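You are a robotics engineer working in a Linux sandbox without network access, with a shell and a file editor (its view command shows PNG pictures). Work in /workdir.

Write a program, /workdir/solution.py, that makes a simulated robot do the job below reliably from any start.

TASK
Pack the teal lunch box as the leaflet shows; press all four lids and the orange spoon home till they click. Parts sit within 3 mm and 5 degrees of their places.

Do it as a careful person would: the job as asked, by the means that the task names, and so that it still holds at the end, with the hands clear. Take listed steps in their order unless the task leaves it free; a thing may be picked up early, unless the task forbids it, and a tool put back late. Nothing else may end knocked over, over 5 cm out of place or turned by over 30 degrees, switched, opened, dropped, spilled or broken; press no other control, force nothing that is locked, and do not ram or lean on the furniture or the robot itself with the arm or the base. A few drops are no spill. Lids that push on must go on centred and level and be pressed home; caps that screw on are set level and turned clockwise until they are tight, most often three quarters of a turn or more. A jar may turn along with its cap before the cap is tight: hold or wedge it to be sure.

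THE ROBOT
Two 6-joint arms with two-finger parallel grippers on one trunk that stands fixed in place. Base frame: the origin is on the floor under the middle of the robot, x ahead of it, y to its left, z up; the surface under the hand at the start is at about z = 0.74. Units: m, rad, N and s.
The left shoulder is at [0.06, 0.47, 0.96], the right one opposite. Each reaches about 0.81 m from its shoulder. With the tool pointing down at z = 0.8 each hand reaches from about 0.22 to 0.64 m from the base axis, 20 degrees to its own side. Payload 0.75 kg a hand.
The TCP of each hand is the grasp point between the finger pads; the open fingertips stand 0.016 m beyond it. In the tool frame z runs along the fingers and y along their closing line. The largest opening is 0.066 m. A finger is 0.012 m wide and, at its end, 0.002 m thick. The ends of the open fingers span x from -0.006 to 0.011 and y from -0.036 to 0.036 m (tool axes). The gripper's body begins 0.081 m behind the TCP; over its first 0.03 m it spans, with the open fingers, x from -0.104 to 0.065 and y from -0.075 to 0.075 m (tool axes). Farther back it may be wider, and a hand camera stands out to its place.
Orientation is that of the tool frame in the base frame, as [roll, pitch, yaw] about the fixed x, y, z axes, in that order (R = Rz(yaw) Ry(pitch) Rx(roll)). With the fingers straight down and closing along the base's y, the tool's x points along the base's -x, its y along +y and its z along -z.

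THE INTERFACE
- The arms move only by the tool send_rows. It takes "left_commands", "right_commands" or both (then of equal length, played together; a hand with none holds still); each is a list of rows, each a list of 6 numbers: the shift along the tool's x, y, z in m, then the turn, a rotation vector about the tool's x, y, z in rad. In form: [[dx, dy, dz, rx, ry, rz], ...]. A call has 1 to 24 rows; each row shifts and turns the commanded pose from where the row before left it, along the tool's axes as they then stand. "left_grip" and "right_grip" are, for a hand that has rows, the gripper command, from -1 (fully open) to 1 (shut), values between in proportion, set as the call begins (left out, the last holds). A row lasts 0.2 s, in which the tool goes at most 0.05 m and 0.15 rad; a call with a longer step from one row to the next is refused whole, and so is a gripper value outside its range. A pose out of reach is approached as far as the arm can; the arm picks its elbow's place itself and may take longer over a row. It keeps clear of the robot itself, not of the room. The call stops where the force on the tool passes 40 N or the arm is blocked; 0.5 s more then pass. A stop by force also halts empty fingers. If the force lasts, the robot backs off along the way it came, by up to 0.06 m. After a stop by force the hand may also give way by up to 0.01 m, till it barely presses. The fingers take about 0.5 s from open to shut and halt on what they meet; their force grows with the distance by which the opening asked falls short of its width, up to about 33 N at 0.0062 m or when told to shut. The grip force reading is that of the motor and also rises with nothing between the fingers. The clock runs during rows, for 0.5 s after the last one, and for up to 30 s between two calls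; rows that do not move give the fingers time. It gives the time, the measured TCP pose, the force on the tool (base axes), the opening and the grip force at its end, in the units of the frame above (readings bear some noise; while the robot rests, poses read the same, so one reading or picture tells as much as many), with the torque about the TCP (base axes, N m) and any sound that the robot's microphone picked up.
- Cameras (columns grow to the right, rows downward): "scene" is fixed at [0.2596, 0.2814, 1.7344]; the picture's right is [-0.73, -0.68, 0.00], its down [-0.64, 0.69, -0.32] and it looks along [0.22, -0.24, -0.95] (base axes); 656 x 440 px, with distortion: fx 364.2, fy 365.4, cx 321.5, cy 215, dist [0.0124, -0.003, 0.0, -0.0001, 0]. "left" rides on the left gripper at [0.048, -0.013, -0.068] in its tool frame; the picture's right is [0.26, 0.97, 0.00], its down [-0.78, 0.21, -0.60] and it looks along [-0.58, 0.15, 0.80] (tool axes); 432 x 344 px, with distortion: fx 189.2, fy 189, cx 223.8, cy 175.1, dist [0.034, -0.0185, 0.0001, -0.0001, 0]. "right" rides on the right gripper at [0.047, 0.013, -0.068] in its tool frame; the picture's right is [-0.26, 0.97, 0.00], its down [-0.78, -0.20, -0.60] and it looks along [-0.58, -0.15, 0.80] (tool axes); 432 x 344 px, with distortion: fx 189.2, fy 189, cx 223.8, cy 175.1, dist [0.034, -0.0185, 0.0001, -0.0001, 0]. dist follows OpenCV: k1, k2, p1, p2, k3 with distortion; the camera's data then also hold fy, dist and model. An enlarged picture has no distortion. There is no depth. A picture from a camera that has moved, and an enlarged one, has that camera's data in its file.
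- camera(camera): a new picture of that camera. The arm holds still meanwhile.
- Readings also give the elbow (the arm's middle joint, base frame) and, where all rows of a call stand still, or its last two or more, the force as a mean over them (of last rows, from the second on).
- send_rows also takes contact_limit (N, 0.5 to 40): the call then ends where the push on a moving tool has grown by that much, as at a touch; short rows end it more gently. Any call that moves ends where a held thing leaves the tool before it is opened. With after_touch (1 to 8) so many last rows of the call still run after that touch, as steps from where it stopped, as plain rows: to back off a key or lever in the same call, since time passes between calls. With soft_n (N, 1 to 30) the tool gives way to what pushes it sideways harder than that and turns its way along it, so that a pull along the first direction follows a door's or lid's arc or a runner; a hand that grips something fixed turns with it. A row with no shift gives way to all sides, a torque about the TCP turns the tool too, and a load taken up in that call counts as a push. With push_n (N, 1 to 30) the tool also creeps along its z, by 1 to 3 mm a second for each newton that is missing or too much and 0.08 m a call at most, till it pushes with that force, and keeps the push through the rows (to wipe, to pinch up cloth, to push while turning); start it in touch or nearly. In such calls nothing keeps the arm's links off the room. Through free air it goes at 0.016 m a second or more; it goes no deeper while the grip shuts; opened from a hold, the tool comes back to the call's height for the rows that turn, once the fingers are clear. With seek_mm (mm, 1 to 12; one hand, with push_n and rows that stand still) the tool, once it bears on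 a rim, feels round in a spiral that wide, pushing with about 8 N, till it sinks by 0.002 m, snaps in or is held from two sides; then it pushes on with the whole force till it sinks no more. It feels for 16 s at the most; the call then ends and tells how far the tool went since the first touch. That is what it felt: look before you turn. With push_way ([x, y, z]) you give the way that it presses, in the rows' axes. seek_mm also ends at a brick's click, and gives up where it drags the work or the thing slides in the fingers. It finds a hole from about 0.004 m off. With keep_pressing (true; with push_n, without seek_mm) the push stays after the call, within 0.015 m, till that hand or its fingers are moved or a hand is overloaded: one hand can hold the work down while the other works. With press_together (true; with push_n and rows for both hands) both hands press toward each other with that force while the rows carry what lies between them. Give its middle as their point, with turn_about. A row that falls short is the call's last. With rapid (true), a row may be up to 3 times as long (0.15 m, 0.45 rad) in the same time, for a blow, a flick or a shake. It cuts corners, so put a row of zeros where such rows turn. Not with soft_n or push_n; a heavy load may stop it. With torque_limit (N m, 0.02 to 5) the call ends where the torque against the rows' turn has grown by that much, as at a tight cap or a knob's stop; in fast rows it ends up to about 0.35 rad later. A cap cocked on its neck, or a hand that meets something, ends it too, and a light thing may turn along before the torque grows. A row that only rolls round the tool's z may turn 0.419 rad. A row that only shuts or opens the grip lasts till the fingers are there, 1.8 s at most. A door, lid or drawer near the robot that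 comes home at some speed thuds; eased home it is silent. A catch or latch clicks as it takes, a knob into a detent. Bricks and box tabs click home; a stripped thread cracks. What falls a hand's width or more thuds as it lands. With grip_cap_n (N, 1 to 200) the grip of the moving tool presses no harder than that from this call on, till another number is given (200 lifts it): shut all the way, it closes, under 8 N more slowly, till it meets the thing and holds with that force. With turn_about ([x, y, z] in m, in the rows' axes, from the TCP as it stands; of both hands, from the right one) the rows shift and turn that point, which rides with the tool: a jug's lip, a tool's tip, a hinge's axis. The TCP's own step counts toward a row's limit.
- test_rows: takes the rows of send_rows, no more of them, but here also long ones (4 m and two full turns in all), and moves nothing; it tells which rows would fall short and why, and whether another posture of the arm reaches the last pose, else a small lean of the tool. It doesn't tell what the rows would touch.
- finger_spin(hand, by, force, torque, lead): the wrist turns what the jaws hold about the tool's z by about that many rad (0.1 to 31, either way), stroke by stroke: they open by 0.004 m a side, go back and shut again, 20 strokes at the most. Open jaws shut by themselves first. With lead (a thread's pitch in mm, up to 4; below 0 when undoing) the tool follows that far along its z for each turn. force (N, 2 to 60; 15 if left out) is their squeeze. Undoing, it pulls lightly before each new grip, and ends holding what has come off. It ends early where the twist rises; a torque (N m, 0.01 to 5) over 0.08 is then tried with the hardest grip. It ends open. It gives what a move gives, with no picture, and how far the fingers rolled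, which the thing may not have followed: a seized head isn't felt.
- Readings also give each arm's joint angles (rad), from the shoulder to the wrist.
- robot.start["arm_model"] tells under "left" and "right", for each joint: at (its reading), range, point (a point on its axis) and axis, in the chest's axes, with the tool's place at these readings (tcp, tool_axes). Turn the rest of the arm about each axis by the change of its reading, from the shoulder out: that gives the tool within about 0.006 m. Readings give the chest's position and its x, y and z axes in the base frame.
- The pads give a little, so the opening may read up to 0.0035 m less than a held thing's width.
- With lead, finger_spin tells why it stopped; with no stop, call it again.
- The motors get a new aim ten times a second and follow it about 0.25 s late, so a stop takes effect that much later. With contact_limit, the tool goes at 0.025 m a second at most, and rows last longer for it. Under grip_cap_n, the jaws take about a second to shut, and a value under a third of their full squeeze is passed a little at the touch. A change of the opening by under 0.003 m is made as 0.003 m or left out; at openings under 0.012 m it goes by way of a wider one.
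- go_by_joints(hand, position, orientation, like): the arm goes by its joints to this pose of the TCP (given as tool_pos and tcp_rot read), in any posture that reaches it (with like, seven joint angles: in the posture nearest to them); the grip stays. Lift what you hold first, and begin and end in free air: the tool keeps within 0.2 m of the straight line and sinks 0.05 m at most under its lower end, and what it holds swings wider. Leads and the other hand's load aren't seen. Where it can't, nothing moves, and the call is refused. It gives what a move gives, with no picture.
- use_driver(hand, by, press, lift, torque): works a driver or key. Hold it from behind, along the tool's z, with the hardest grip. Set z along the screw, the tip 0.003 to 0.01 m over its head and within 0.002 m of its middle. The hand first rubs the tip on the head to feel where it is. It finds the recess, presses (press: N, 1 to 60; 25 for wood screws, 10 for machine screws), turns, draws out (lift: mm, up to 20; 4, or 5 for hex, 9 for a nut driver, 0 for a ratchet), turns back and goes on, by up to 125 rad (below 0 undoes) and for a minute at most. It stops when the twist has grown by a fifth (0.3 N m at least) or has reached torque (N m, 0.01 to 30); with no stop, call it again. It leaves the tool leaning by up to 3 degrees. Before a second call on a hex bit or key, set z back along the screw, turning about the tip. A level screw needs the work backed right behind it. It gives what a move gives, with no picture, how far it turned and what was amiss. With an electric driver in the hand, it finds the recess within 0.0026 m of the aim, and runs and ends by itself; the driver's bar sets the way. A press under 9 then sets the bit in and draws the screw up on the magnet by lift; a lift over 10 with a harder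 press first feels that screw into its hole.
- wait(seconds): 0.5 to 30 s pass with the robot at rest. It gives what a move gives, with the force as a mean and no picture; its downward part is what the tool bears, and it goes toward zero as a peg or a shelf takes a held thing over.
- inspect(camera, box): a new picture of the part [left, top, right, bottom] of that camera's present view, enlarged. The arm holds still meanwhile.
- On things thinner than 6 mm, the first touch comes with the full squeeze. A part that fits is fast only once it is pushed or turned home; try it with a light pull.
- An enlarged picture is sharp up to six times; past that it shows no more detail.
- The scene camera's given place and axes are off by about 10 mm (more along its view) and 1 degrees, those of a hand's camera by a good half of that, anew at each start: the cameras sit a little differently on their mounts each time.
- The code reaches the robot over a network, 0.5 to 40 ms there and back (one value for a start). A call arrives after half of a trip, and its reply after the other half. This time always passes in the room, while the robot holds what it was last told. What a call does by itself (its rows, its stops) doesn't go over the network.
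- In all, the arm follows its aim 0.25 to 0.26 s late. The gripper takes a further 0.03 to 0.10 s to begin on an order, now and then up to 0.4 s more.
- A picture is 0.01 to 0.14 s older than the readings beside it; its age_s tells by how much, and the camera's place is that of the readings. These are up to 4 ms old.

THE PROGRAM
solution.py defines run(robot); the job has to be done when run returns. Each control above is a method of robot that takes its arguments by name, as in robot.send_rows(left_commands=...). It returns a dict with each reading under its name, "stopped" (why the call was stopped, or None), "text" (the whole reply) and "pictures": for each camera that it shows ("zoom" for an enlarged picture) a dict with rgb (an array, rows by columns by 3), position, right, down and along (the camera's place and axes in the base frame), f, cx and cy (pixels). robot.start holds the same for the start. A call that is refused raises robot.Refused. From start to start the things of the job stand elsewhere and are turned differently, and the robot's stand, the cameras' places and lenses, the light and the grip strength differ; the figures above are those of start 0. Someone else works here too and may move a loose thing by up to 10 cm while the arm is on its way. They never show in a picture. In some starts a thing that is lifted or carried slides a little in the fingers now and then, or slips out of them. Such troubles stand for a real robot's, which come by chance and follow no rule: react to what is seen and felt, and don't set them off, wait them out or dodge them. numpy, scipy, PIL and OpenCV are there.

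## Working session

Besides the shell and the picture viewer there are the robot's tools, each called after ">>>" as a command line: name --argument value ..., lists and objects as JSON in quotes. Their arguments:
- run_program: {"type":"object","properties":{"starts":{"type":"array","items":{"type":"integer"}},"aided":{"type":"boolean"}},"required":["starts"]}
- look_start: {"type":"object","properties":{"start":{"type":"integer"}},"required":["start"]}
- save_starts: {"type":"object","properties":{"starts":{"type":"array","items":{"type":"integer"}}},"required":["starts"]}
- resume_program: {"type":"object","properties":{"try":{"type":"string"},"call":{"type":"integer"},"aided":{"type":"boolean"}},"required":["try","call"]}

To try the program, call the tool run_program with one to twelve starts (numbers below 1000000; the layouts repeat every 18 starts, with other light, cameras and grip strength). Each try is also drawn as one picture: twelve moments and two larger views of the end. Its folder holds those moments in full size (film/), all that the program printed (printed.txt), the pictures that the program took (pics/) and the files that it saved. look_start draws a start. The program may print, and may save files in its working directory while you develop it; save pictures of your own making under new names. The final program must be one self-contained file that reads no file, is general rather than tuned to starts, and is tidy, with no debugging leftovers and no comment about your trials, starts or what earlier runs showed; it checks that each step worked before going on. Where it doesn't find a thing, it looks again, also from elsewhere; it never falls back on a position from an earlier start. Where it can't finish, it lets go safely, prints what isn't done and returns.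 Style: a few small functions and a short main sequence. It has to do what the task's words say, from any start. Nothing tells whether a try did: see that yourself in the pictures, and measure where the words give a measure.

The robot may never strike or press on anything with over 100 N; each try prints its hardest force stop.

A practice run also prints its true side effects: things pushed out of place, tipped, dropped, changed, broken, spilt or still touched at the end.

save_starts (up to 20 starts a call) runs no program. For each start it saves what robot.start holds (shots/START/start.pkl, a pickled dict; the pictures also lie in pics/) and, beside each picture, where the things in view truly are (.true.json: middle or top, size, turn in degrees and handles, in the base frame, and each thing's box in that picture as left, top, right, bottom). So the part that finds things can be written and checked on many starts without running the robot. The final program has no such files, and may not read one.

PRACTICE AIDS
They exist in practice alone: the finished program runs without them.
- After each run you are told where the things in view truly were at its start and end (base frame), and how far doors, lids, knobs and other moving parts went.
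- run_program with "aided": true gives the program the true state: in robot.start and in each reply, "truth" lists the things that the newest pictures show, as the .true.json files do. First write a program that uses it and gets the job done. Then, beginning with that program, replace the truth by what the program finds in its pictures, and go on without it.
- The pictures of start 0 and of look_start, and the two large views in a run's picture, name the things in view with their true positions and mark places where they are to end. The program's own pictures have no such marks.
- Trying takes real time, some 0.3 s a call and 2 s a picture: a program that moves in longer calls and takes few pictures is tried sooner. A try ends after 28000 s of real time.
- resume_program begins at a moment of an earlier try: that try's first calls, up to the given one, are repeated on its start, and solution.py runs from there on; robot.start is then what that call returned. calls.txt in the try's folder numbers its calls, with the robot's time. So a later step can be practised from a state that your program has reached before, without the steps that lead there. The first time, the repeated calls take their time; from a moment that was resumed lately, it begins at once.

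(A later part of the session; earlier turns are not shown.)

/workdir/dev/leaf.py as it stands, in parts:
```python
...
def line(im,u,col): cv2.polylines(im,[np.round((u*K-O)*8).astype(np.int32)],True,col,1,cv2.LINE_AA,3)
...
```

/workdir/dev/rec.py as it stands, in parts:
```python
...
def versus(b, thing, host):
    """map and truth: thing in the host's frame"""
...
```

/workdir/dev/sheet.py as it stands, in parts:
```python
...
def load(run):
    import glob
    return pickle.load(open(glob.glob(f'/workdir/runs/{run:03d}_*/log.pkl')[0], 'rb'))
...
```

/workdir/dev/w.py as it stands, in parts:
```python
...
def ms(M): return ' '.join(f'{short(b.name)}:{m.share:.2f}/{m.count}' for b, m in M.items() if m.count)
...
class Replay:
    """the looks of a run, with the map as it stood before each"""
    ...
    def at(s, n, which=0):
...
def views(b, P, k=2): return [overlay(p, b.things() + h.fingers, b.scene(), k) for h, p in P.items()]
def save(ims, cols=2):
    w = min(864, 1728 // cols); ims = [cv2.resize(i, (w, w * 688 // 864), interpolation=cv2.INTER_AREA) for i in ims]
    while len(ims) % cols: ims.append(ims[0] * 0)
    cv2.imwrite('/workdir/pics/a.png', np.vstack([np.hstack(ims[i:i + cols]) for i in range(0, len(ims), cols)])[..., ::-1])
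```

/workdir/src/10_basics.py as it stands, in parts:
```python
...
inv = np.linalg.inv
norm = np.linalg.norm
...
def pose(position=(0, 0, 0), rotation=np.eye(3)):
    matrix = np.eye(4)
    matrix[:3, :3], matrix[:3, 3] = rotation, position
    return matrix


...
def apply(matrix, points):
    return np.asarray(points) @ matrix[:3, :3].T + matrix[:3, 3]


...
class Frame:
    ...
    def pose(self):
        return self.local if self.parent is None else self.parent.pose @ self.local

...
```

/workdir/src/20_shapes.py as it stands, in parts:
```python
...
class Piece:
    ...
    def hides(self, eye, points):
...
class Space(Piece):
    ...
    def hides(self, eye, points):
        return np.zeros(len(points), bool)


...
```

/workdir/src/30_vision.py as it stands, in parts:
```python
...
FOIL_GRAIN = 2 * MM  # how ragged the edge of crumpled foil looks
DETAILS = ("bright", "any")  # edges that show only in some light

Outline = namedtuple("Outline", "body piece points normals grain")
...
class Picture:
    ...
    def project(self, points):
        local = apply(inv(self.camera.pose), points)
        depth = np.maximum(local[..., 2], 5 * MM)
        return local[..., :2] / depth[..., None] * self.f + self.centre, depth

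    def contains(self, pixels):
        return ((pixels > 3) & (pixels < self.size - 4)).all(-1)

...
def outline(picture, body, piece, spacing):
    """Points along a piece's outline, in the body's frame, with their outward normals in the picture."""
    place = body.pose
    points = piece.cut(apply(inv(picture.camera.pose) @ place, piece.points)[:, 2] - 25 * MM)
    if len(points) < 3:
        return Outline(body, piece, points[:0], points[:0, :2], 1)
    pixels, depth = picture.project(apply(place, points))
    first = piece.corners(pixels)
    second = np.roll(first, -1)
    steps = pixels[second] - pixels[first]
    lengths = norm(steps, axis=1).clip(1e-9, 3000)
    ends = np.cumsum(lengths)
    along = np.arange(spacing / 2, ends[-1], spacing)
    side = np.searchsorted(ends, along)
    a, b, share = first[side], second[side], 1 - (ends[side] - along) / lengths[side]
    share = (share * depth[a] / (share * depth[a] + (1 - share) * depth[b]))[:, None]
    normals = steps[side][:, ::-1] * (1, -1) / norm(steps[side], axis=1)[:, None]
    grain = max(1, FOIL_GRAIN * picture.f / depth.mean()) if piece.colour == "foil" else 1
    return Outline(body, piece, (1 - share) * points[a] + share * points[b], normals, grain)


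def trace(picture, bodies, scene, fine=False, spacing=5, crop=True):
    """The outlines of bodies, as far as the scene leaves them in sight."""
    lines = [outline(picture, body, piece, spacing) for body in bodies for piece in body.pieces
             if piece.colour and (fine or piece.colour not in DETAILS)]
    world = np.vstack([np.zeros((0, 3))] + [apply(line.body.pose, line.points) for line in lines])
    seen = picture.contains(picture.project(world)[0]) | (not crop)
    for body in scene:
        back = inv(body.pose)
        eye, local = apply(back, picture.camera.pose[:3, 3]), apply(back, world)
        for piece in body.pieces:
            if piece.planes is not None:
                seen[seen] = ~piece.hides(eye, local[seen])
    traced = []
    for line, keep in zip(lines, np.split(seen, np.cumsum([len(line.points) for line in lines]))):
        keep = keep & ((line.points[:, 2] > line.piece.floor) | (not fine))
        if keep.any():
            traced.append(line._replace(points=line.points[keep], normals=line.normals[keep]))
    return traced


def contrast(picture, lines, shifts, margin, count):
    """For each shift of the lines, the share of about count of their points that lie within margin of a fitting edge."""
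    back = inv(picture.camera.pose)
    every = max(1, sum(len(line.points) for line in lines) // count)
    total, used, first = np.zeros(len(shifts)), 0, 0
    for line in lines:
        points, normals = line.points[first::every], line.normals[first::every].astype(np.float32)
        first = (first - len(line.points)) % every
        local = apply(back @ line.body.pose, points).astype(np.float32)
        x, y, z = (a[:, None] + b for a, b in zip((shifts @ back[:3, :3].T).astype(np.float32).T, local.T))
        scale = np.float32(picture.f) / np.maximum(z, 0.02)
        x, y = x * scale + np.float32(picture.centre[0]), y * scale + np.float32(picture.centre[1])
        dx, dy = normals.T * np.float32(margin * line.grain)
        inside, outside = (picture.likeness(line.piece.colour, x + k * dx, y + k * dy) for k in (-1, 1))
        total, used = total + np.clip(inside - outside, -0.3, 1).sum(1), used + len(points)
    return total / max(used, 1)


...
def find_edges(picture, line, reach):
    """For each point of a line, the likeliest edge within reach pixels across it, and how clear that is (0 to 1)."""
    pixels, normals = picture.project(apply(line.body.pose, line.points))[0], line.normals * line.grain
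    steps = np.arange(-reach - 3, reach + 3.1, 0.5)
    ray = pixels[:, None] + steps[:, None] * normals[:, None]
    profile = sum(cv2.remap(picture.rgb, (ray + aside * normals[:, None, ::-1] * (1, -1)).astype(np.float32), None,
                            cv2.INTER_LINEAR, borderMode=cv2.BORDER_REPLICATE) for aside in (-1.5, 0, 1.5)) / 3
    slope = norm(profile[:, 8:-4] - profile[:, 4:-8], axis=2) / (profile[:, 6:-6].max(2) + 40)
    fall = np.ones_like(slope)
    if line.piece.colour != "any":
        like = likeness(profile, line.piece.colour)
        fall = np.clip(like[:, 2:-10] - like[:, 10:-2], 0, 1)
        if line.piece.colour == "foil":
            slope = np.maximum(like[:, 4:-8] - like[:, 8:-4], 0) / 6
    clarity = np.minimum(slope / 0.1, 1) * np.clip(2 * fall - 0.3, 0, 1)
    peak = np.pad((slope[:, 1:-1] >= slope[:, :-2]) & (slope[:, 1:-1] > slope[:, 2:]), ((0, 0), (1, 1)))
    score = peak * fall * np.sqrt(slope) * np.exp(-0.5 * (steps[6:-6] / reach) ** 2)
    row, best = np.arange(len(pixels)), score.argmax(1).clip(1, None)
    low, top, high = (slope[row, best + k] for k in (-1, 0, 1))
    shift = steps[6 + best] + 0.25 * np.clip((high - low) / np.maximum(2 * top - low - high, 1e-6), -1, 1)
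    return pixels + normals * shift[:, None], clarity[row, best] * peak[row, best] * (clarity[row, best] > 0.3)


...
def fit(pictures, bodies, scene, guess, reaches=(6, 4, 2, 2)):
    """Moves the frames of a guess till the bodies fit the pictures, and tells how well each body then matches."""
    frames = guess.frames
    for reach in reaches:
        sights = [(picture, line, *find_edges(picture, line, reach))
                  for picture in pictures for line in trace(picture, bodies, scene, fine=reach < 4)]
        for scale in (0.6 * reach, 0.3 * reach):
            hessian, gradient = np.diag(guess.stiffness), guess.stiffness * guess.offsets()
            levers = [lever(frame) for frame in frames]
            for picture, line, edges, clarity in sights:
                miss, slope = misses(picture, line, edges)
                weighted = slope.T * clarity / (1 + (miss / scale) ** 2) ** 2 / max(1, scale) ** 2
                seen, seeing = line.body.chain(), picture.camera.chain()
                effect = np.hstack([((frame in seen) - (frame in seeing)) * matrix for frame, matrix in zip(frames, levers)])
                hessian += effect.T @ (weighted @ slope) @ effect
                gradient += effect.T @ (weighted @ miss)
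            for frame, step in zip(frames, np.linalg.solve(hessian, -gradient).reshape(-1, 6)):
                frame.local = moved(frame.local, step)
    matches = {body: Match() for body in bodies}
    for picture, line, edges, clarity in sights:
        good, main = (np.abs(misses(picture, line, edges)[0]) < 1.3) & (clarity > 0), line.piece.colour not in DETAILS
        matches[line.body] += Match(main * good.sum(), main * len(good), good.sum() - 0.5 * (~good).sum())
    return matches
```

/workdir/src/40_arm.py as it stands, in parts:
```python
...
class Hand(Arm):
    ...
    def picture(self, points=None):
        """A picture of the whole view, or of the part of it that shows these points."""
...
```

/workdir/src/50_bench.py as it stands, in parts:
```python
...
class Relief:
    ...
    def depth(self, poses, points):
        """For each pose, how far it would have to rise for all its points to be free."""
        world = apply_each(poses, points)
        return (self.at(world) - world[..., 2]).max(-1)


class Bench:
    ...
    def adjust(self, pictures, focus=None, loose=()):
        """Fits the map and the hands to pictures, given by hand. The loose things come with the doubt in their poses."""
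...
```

View /workdir/pics/a.png

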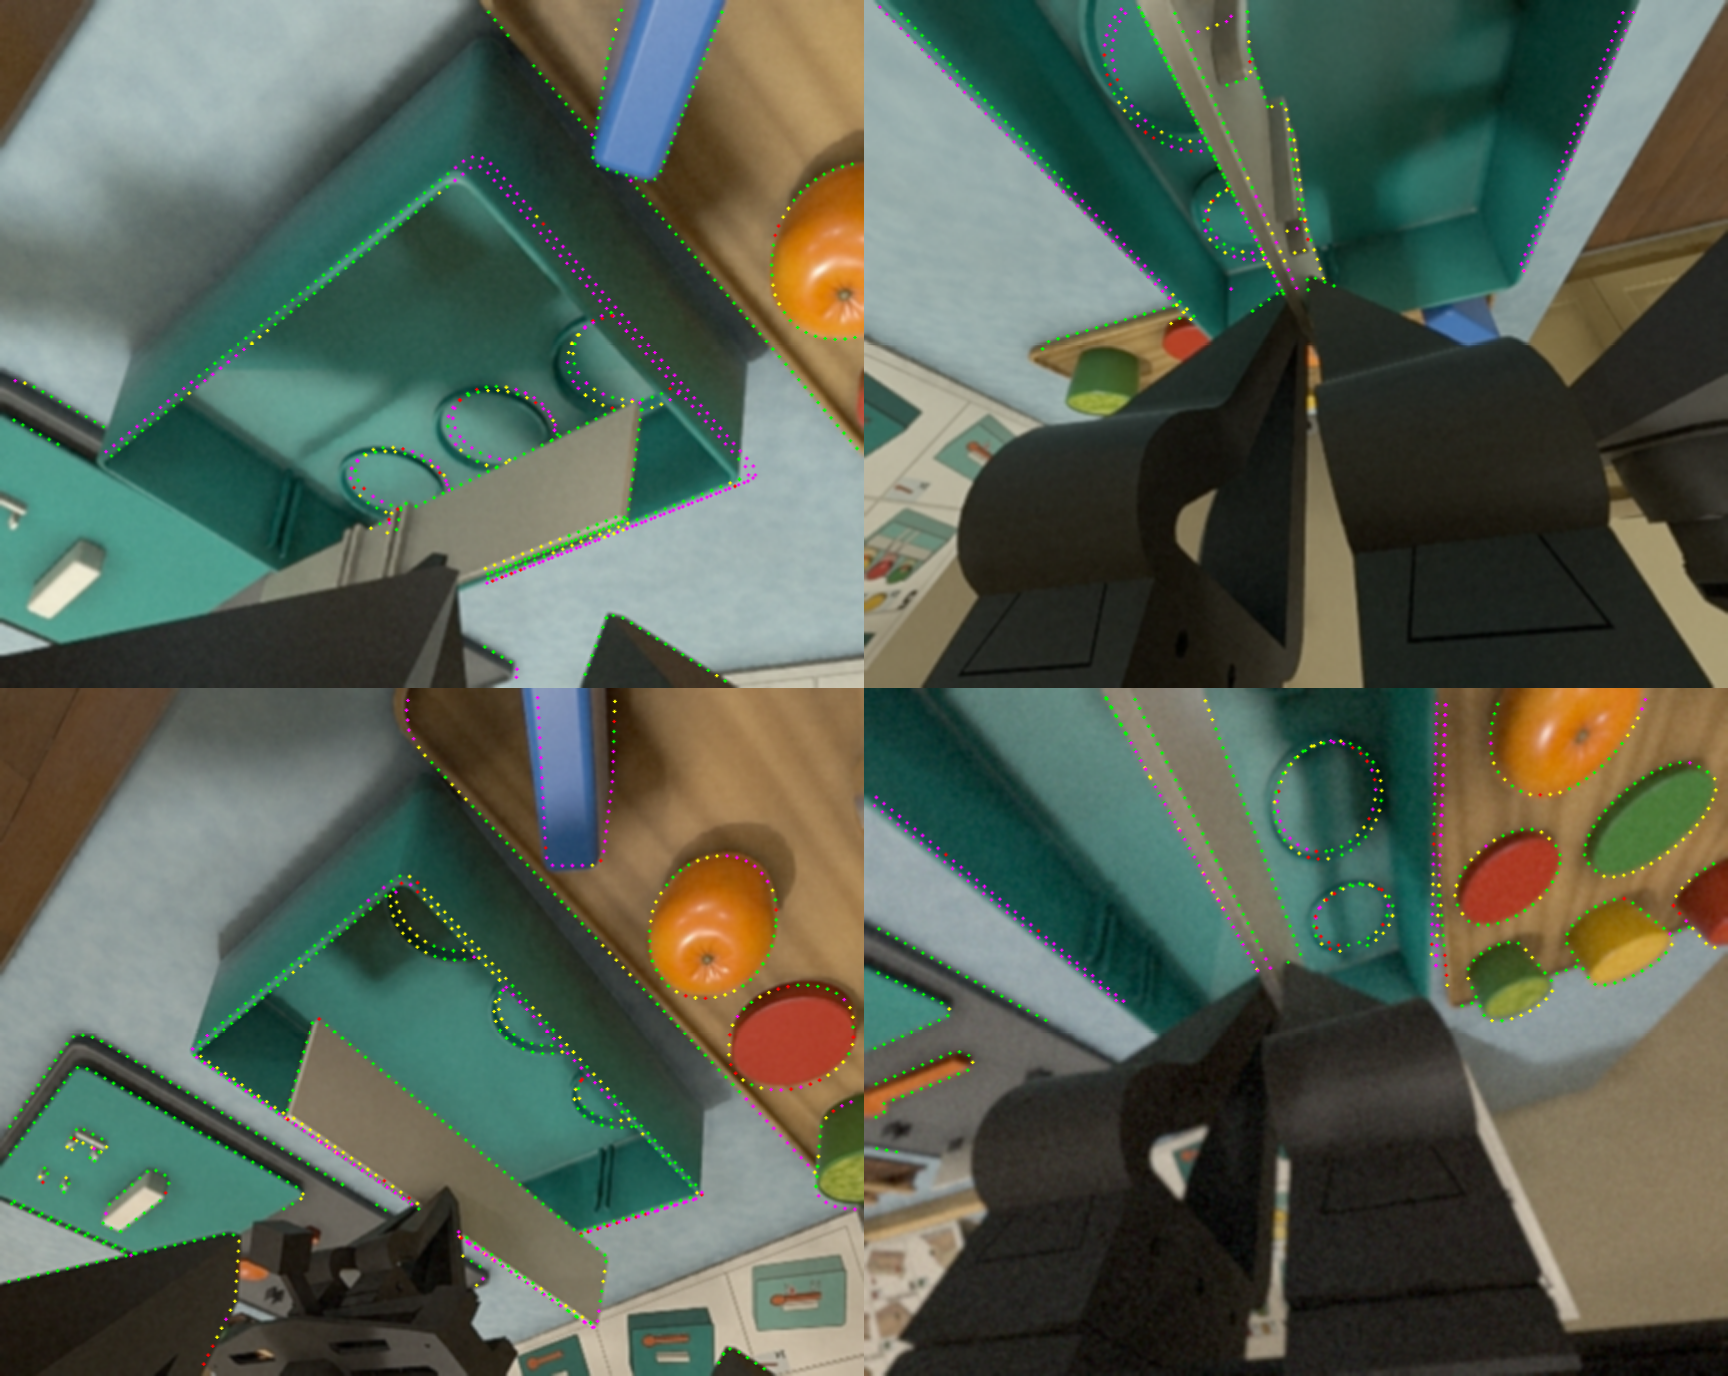

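```bash
cd /workdir; python3 - <<'EOF'
s=open('src/30_vision.py').read()
s=s.replace('''DETAILS = ("bright", "any")  # edges that show only in some light
''','''DETAIL = "any"  # the colour of faint edges, which are looked for only once the rest fits
''')
old=s[s.index('    normals = steps[side][:, ::-1]'):s.index('def contrast(')]
new='''    normals = steps[side][:, ::-1] * (1, -1) / norm(steps[side], axis=1)[:, None]
    grain = max(1, FOIL_GRAIN * picture.f / depth.mean()) if piece.colour == "foil" else 1
    samples = (1 - share) * points[a] + share * points[b]
    keep = samples[:, 2] > piece.floor
    if piece.colour == "bright":  # a top is brighter than its wall, where that is in sight
        rays = samples - apply(inv(place), picture.camera.pose[:3, 3])
        keep = np.cross(points[b] - points[a], rays)[:, 2] < -0.1 * norm(points[b] - points[a], axis=1) * norm(rays, axis=1)
    return Outline(body, piece, samples[keep], normals[keep], grain)


def trace(picture, bodies, scene, fine=False, spacing=5, crop=True):
    """The outlines of bodies, as far as the scene leaves them in sight."""
    lines = [outline(picture, body, piece, spacing) for body in bodies for piece in body.pieces
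             if piece.colour and (fine or piece.colour != DETAIL)]
    world = np.vstack([np.zeros((0, 3))] + [apply(line.body.pose, line.points) for line in lines])
    seen = picture.contains(picture.project(world)[0]) | (not crop)
    for body in scene:
        back = inv(body.pose)
        eye, local = apply(back, picture.camera.pose[:3, 3]), apply(back, world)
        for piece in body.pieces:
            if piece.planes is not None:
                seen[seen] = ~piece.hides(eye, local[seen])
    keeps = np.split(seen, np.cumsum([len(line.points) for line in lines]))
    return [line._replace(points=line.points[keep], normals=line.normals[keep]) for line, keep in zip(lines, keeps) if keep.any()]


'''
s=s.replace(old,new)
s=s.replace('if line.piece.colour != "any":','if line.piece.colour != DETAIL:').replace('line.piece.colour not in DETAILS','line.piece.colour != DETAIL')
open('src/30_vision.py','w').write(s)
EOF
cat > dev/t2.py <<'EOF'
from w import *
import w
def held_looks(runs, want=(), job=None, quiet=False):
    ims=[]; E=[]
    for run in runs:
        R=Replay(run)
        for e in R.S:
            if len(e[2])==2:
                b,jobs,P,f,loose=R.at(e[0]); load=b.right.load or b.left.load
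                if not load or (job and job not in load.name): continue
                t=time.process_time(); M=b.adjust(P,b.box); t=time.process_time()-t
                v=versus(b,load,b.box)
                if not quiet: print(run,e[0],'%.2f'%t,v,ms({k:M[k] for k in (b.box,load)}))
                if (run,e[0]) in want: ims+=views(b,P)
    if ims: save(ims)
EOF
./p <<'EOF'
from t2 import *
held_looks(['012_start0','012_start3','012_start7','012_start15'],[('012_start0',49),('012_start3',58)])
EOF
```

```text
012_start0 43 0.26 true [ 6.  1. 78.] yaw 0 tilt [1] map-true [-0.94  0.15  1.67] tealunbox:0.71/234 londiv:0.88/125
012_start0 49 0.22 true [-3. 10. 62.] yaw 0 tilt [1] map-true [-0.09 -0.46  1.92] tealunbox:0.69/285 londiv:0.91/148
012_start0 55 0.21 true [-2. 11. 59.] yaw 0 tilt [2] map-true [-0.87  0.2   1.27] tealunbox:0.68/288 londiv:0.93/147
012_start0 61 0.24 true [-6. 11. 55.] yaw 0 tilt [5] map-true [ 0.01 -0.51  1.29] tealunbox:0.69/289 londiv:0.93/152
012_start0 65 0.22 true [-7. 11. 56.] yaw 1 tilt [3] map-true [ 0.54 -0.35  0.71] tealunbox:0.69/286 londiv:0.92/153
012_start0 71 0.20 true [-10.  15.  42.] yaw 0 tilt [5] map-true [1.06 0.38 0.7 ] tealunbox:0.72/295 londiv:0.89/167
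012_start3 52 0.26 true [-8.69 19.71 72.  ] yaw 4 tilt [2] map-true [ 0.2  -0.38  4.61] tealunbox:0.69/293 londiv:0.42/198
012_start3 58 0.24 true [ 5.44 16.2  58.  ] yaw 2 tilt [4] map-true [-0.22 -3.09  5.06] tealunbox:0.39/341 londiv:0.89/224
012_start3 64 0.23 true [ 5.51 14.2  51.  ] yaw 2 tilt [2] map-true [ 1.71 -1.95  5.79] tealunbox:0.53/338 londiv:0.53/224
012_start3 70 0.22 true [ 5.51 14.2  49.  ] yaw 2 tilt [3] map-true [-0.03 -3.39  8.01] tealunbox:0.48/349 londiv:0.47/224
012_start3 76 0.23 true [ 4.47 15.17 48.  ] yaw 1 tilt [5] map-true [ 0.33 -3.38  8.95] tealunbox:0.54/350 londiv:0.46/227
012_start3 82 0.23 true [-0.63 17.99 42.  ] yaw 0 tilt [6] map-true [ 2.7  -1.49 10.26] tealunbox:0.47/341 londiv:0.40/222
012_start7 48 0.28 true [ 8.77 13.16 74.  ] yaw -2 tilt [5] map-true [-0.46 -1.27 -1.17] tealunbox:0.63/260 londiv:0.93/212
012_start7 54 0.29 true [ 1.83 10.03 60.  ] yaw 0 tilt [5] map-true [-0.79  0.4   0.86] tealunbox:0.79/286 londiv:0.96/240
012_start7 60 0.27 true [ 1.81 11.03 60.  ] yaw 0 tilt [4] map-true [-0.59 -0.6  -0.49] tealunbox:0.79/290 londiv:0.96/243
012_start7 66 0.28 true [ 2.81 11.05 58.  ] yaw 0 tilt [4] map-true [ 0.28 -0.15 -0.08] tealunbox:0.80/285 londiv:0.96/242
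012_start7 71 0.29 true [ 2.77 13.05 59.  ] yaw 0 tilt [5] map-true [-0.25 -1.01 -0.37] tealunbox:0.80/284 londiv:0.95/243
012_start7 78 0.27 true [ 0.81 11.02 34.  ] yaw -1 tilt [6] map-true [0.16 0.03 0.43] tealunbox:0.78/261 londiv:0.93/224
012_start15 47 0.30 true [-0.52 24.08 75.  ] yaw -0 tilt [3] map-true [-0.03 -0.57  0.46] tealunbox:0.88/230 londiv:0.87/187
012_start15 53 0.28 true [ 1.83 11.25 59.  ] yaw -1 tilt [1] map-true [-0.05 -1.08  1.13] tealunbox:0.89/249 londiv:0.90/209
012_start15 59 0.30 true [ 1.62 13.24 56.  ] yaw -1 tilt [1] map-true [ 0.62 -1.47  1.31] tealunbox:0.83/272 londiv:0.90/209
012_start15 65 0.29 true [ 0.84 11.15 58.  ] yaw -1 tilt [1] map-true [ 0.32 -0.87  1.3 ] tealunbox:0.89/249 londiv:0.88/210
012_start15 69 0.29 true [ 2.83 11.36 58.  ] yaw -1 tilt [1] map-true [ 0.03 -1.39  1.09] tealunbox:0.87/273 londiv:0.89/208
012_start15 78 0.24 true [-1.34 10.92 -2.  ] yaw -0 tilt [1] map-true [ 1.34 -1.48  2.43] tealunbox:0.94/225 londiv:0.91/156
```

View /workdir/pics/a.png

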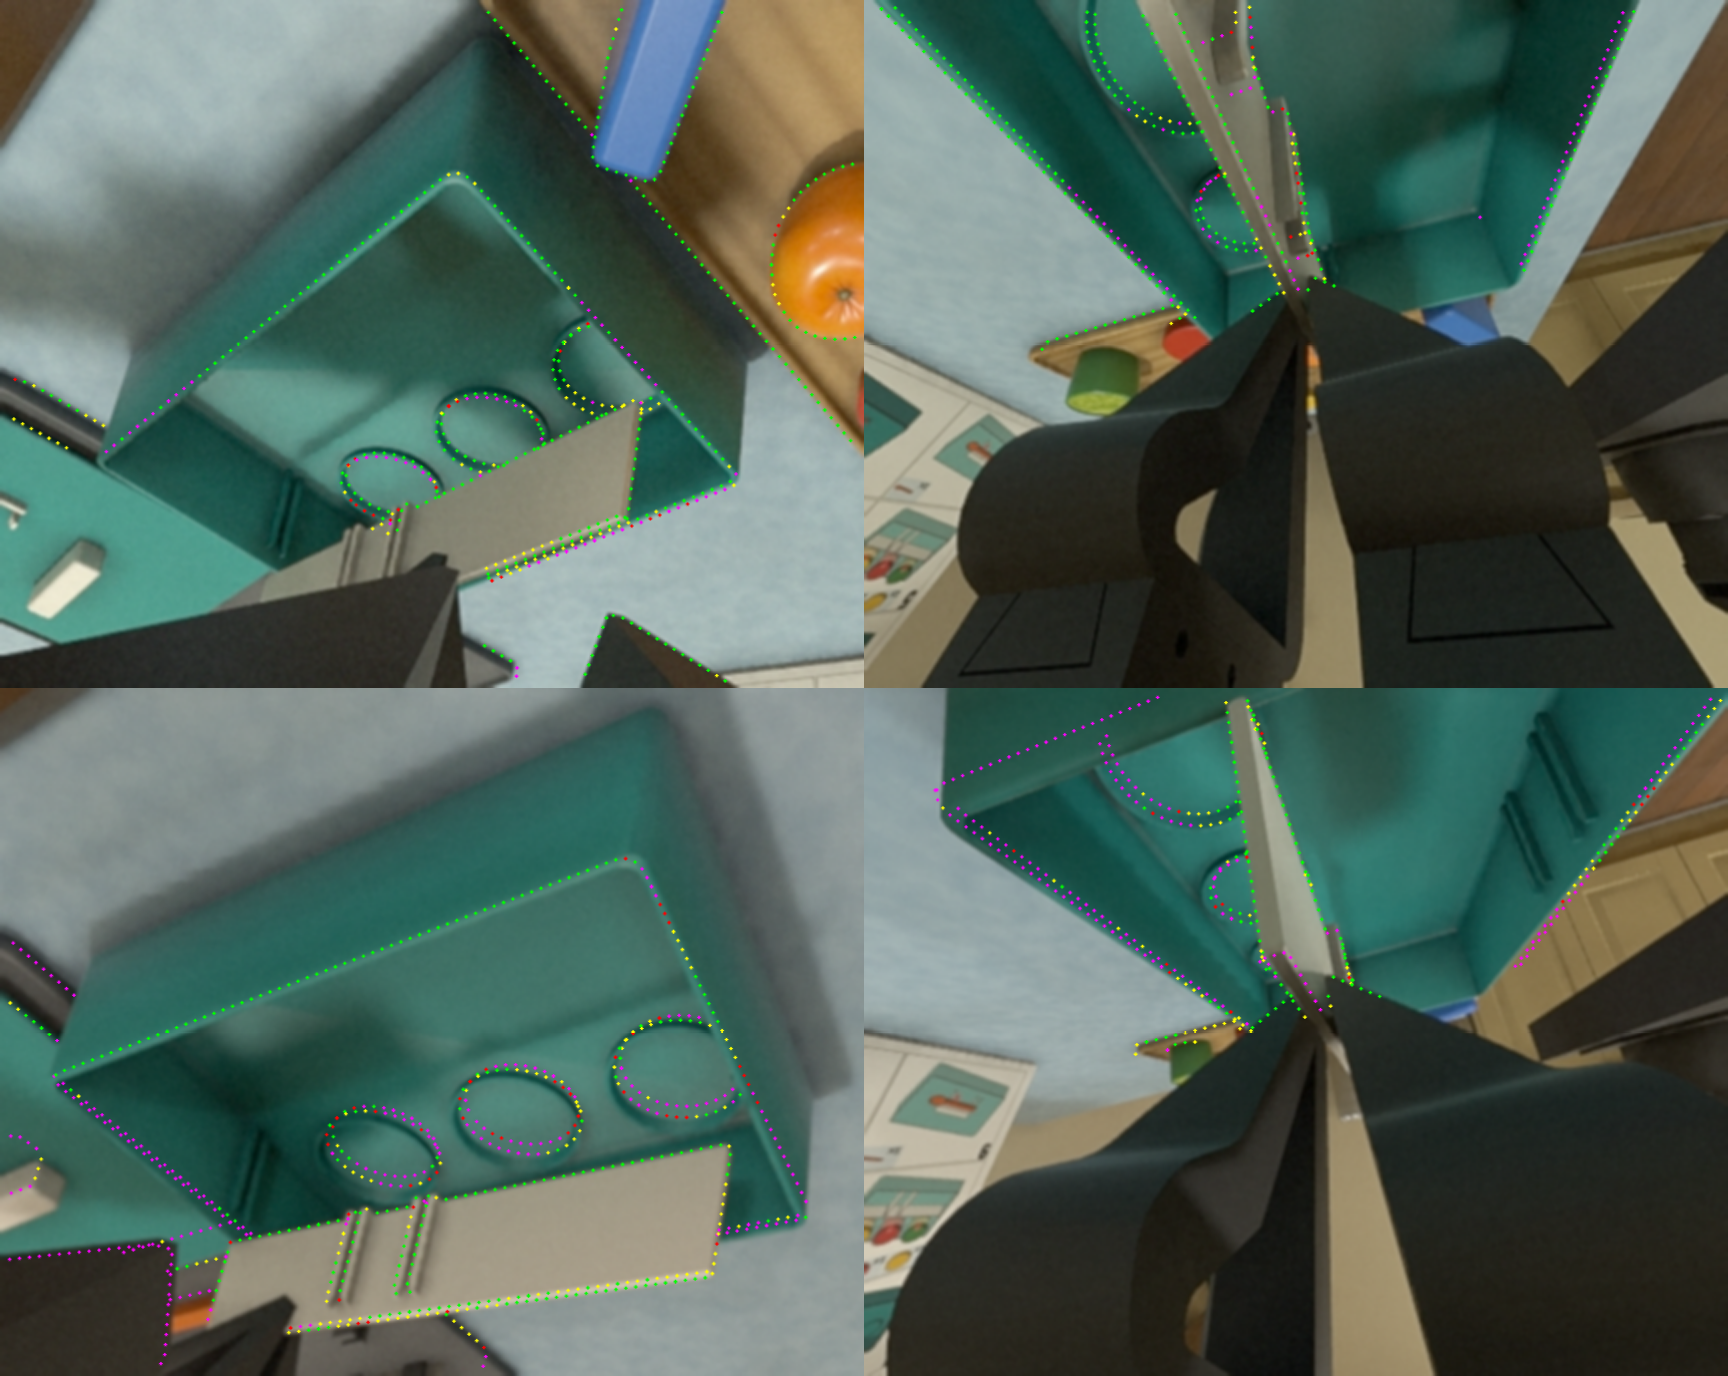

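```bash
cd /workdir; ls; wc -l src/*.py dev/*.py; cat src/10_basics.py src/20_shapes.py
```

```text
__pycache__
dev
mk
p
pics
runs
shots
show
solution.py
src
start0
   115 src/10_basics.py
   175 src/20_shapes.py
   220 src/30_vision.py
   280 src/40_arm.py
   146 src/50_bench.py
   127 src/60_plan.py
   155 src/70_work.py
    53 src/80_jobs.py
    10 dev/a1.py
    10 dev/a2.py
    20 dev/e1.py
    28 dev/e2.py
    57 dev/e3.py
    34 dev/e4.py
    30 dev/e5.py
    23 dev/e6.py
    19 dev/e7.py
    10 dev/e8.py
   106 dev/explib.py
    17 dev/g1.py
    25 dev/g10.py
    10 dev/g2.py
    21 dev/g3.py
    21 dev/g4.py
    19 dev/g5.py
    13 dev/g6.py
    30 dev/g7.py
    20 dev/g8.py
    41 dev/g9.py
     6 dev/k.py
    29 dev/leaf.py
   112 dev/old_arm.py
    55 dev/old_basics.py
    23 dev/old_colour.py
   196 dev/old_vision.py
    22 dev/ortho.py
    92 dev/rec.py
    20 dev/sheet.py
    45 dev/t1.py
    15 dev/t2.py
    67 dev/v.py
    54 dev/w.py
  2571 total
"""Packs the teal lunch box as its leaflet shows.

The hand cameras fit the outlines of known shapes to their pictures. This keeps one map of all things and tells where
each hand truly is in it. One hand fetches a part and puts it in while the other one watches.
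"""
from collections import namedtuple
from dataclasses import dataclass
from itertools import combinations, product

import cv2
import numpy as np
from scipy.spatial import ConvexHull
from scipy.spatial.transform import Rotation

MM = 0.001
DEG = np.pi / 180
TABLE = 0.74
inv = np.linalg.inv
norm = np.linalg.norm


class Trouble(Exception):
    """A step did not work."""


# ---------------------------------------------------------------- poses

def turn(vector):
    return cv2.Rodrigues(np.array(vector, float))[0]


def about_x(angle):
    return turn((angle, 0, 0))


def about_y(angle):
    return turn((0, angle, 0))


def about_z(angle):
    return turn((0, 0, angle))


def pose(position=(0, 0, 0), rotation=np.eye(3)):
    matrix = np.eye(4)
    matrix[:3, :3], matrix[:3, 3] = rotation, position
    return matrix


def flat(x, y, z, yaw=0.0):
    return pose((x, y, z), about_z(yaw))


def raised(matrix, height):
    return pose((0, 0, height)) @ matrix


def at(x=0, y=0, z=0, yaw=0, tilt=0):
    """A pose given in mm and degrees."""
    return pose(np.array([x, y, z]) * MM, about_z(yaw * DEG) @ about_y(tilt * DEG))


def yaw_of(matrix):
    return np.arctan2(matrix[1, 0] - matrix[0, 1], matrix[0, 0] + matrix[1, 1])


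def wrap(angle, period=2 * np.pi):
    return (angle + period / 2) % period - period / 2


def apply(matrix, points):
    return np.asarray(points) @ matrix[:3, :3].T + matrix[:3, 3]


def apply_each(matrices, points):
    return points @ matrices[..., :3, :3].swapaxes(-1, -2) + matrices[..., None, :3, 3]


def offset(a, b):
    """Shift and turn, in the outer axes, that lead from pose a to pose b."""
    return np.concatenate([b[:3, 3] - a[:3, 3], Rotation.from_matrix(b[:3, :3] @ a[:3, :3].T).as_rotvec()])


def moved(a, step):
    return pose(a[:3, 3] + step[:3], turn(step[3:]) @ a[:3, :3])


def spread(*values):
    """Three lengths in mm and three angles in degrees, in m and rad."""
    return np.array(values, float) * np.repeat([MM, DEG], 3)


def grid(reaches, steps):
    """Points about the origin, so far along each axis and so far apart."""
    axes = [np.arange(-(reach // step), reach // step + 1) * step for reach, step in np.broadcast(reaches, steps)]
    return np.stack(np.meshgrid(*axes), -1).reshape(-1, len(axes))


class Frame:
    """A pose, in the room or in a parent frame."""

    found = True

    def __init__(self, local, parent=None):
        self.local, self.parent = local, parent

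    @property
    def pose(self):
        return self.local if self.parent is None else self.parent.pose @ self.local

    def chain(self):
        return [self] + (self.parent.chain() if self.parent else [])

    def attach(self, parent):
        self.local, self.parent = (inv(parent.pose) @ self.pose if parent else self.pose), parent


# ---------------------------------------------------------------- shapes, in mm from the middle of a thing's foot

class Piece:
    """A convex solid. If it has a colour, its outline is looked for; below the height floor it is too vague to measure by."""

    def __init__(self, points, colour=None, solid=True, floor=-np.inf):
        self.points, self.colour, self.floor = np.vstack(points) * MM, colour, floor * MM
        self.middle = (self.points.min(0) + self.points.max(0)) / 2
        self.radius = norm(self.points - self.middle, axis=1).max()
        self.planes = np.unique(ConvexHull(self.points).equations.round(7), axis=0) if solid else None

    def edges(self, spacing):
        """Points along the solid's edges, and across its faces."""
        pairs = {tuple(sorted(pair)) for face in ConvexHull(self.points).simplices for pair in combinations(face, 2)}
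        return np.vstack([np.linspace(a, b, int(norm(b - a) / spacing) + 2) for a, b in self.points[list(pairs)]])

    def cut(self, depths):
        """Its part in front of a plane, given how far its points lie before that."""
        front, back = depths > 0, depths <= 0
        share = (depths[front, None] / (depths[front, None] - depths[back]))[..., None]
        crossings = self.points[front, None] * (1 - share) + self.points[back] * share
        return np.vstack([self.points[front], crossings.reshape(-1, 3)])

    def corners(self, pixels):
        return cv2.convexHull(pixels.astype(np.float32), returnPoints=False)[:, 0]

    def hides(self, eye, points):
        rays = points - eye
        hidden = norm(np.cross(rays, self.middle - eye), axis=1) < self.radius * norm(rays, axis=1)
        normals = self.planes[:, :3]
        slope = rays[hidden] @ normals.T + 1e-12
        crossing = -(normals @ eye + self.planes[:, 3] + 0.3 * MM) / slope
        hidden[hidden] = np.where(slope < 0, crossing, 0).max(1) < np.where(slope > 0, crossing, 1).min(1).clip(max=1)
        return hidden


class Line(Piece):
    """A closed edge, with its colour on the left as seen from above."""

    def __init__(self, points, colour):
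        super().__init__(points, colour, solid=False)

    def cut(self, depths):
        ahead, deeper = np.roll(self.points, -1, 0), np.roll(depths, -1)
        crossings = self.points + (ahead - self.points) * (depths / (depths - deeper + 1e-12))[:, None]
        return np.stack([self.points, crossings], 1)[np.c_[depths > 0, depths * deeper < 0]]

    def corners(self, pixels):
        return np.arange(len(pixels))[::-1]


class Space(Piece):
    """Room to be kept out of, which neither shows in pictures nor hides anything."""

    def hides(self, eye, points):
        return np.zeros(len(points), bool)


class Body(Frame):
    """A thing. It looks the same after a turn by period degrees; if ends is 2, only details tell one end from the other."""

    def __init__(self, name, pieces, period=360, ends=1):
        super().__init__(np.eye(4))
        self.name, self.pieces, self.period, self.ends, self.found = name, pieces, period * DEG, ends, False
        self.symmetries = np.array([at(yaw=yaw) for yaw in range(0, 360, period)])
        self.points = np.vstack([piece.points for piece in pieces])
        self.radius = norm(self.points[:, :2], axis=1).max()


def circle(radius, z, x=0, y=0):
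    angles = np.arange(48) * np.pi / 24
    return np.c_[x + radius * np.cos(angles), y + radius * np.sin(angles), np.full(48, z)]


def rounded(length, width, radius, z):
    angles = (np.arange(4)[:, None] + np.linspace(0, 1, 4)).ravel() * np.pi / 2
    centres = np.repeat([(1, 1), (-1, 1), (-1, -1), (1, -1)], 4, axis=0) * (length / 2 - radius, width / 2 - radius)
    return np.c_[centres + radius * np.c_[np.cos(angles), np.sin(angles)], np.full(16, z)]


def slab(length, width, radius, *levels):
    """A rounded block; each level is a height and how far the sides stand in there."""
    return [rounded(length - 2 * inset, width - 2 * inset, max(radius - inset, 0.1), z) for z, inset in levels]


def lathe(*levels):
    return [circle(radius, z) for z, radius in levels]


def block(xs, ys, zs):
    return list(product(xs, ys, zs))


def box_shape():
    pieces = [Piece(slab(228, 158, 5.6, (1, 0), (57.8, 0.2)), "teal", solid=False, floor=15),
              Line(rounded(227.6, 157.6, 5.4, 57.8), "bright"), Line(rounded(222.4, 152.4, 2.8, 57.8)[::-1], "bright"),
              Piece(block((-111, 111), (-76, 76), (0, 4)))]
    for side in (1, -1):
        pieces += [Piece(block((111 * side, 114 * side), (-76, 76), (0, 57.8))),
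                   Piece(block((-111, 111), (76 * side, 79 * side), (0, 57.8))),
                   Piece(block((107 * side, 111 * side), (8, 17), (4, 50))),
                   Piece(block((17.5 + 16 * side, 26.5 + 16 * side), (-76, -72), (4, 50)))]
    return pieces + [Line(circle(r, z, x, 45), "any") for x in (-70, 0, 70) for r, z in ((23.25, 4.3), (25.06, 8.1))]


def divider_shape(length, ribs=()):
    half = length / 2
    top = [(-half, -1.5, 46), (half, -1.5, 46), (half, 1.5, 46), (-half, 1.5, 46)]
    return ([Piece(block((-half, half), (-1.5, 1.5), (0, 46)), "cream"), Line(top, "bright")]
            + [Piece(block((x - 1, x + 1), (-5.5, -1), (0, 39)), "any") for x in ribs])


def box_lid_shape():
    clips = [block((30 * end, 38 * end), (-50 + 6.2 * side, -50 + 9 * side), (9, 18.5)) for end in (1, -1) for side in (1, -1)]
    return [Piece(slab(232, 162, 7.7, (6, 0.5), (6.5, 0), (8.5, 0), (9, 0.5)), "teal"),
            Piece(slab(221, 151, 3, (0, 0), (6, 0))),
            Piece(slab(90, 15, 2, (9, 0), (25, 0), (26.4, 0.6), (27, 2)), "cream"),
            Piece(block((-50, -47), (-60, -40), (9, 17)), "cream")] + [Piece(clip, "cream") for clip in clips]


def spoon_shape():
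    bowl = np.vstack(lathe((0, 4), (1.5, 8.5), (4, 12.5), (7.5, 15.3), (10.5, 16))) * (21 / 16, 1, 1) + (45.5, 0, 0)
    return [Piece(block((-66.5, 26), (-6, 6), (0, 10)), "orange"), Piece(bowl, "orange")]


def pot_shape(colour):
    return [Piece(lathe((0, 21.2), (1.2, 22.4), (39.3, 25), (40, 24.4)), colour)]


def pot_lid_shape(colour):
    return [Piece(lathe((0, 28.5), (10, 28.5), (11, 27.5)), colour)]


def burrito_shape():
    """Only the upper part of the foil looks silver."""
    def roll(height, *levels):
        half = np.vstack(lathe(*levels))[:, [2, 0, 1]] + (0, 0, height)
        return [half, half * (-1, 1, 1)]
    return [Space(roll(18, (43, 18), (49.5, 15.5), (52, 11.5))), Piece(roll(21, (43, 15), (48, 13), (50, 9)), "foil")]


def ice_shape():
    return [Piece(slab(72, 20, 3, (0, 3), (0.9, 0.9), (3, 0), (42, 0), (44.1, 0.9), (45, 3)), "blue")]


def mandarin_shape():
    return [Piece(lathe(*zip((0, 2, 6, 12, 18, 25, 31, 35, 37), (12, 18, 22.6, 24.85, 25, 24.2, 21.5, 16, 10))), "orange")]


def tray_shape(width, colour):
    return [Piece(slab(width, 344, 14, (1, 0), (9, 0)), colour, solid=False), Piece(slab(width, 344, 14, (0, 0), (4, 0)))]


def surroundings_shape(width, inward):
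    """Around a tray whose y leads away from the robot: the table's edge, the leaflet behind it, and others' things beside it."""
    along = (-inward * (width / 2 + 200), inward * (width / 2 + 300))
    blocks = [block(along, (-400, -182), (0, 3)), block((along[0], -inward * (width / 2 + 40)), (-172, 210), (0, 60))]
    return [Space(corners) for corners in blocks + [block(along, (207 + 20 * k, 400), (0, 60 + 60 * k)) for k in range(4)]]


def finger_section(side, behind):
    """The corners of a finger so far behind its tip, in the tool's axes and with the fingers shut."""
    return block((-1.04 - 0.34 * behind, 8.6 + 0.206 * behind),
                 (side * (0.1 + 0.088 * behind), side * (1.6 + 0.43 * behind)), [16 - behind])


def finger_shape(side):
    return [Piece(finger_section(side, 0) + finger_section(side, 34), "dark"),
            Piece(block((-15, 18), (side * 1, side * 19), [-16]) + block((-33, 30), (side * 2, side * 28), (-34, -66)))]


def palm_shape():
    return [Piece(block((-104, 65), (-75, 75), (-130, -81))), Piece(block((-45, 45), (-45, 45), (-260, -130)))]
```

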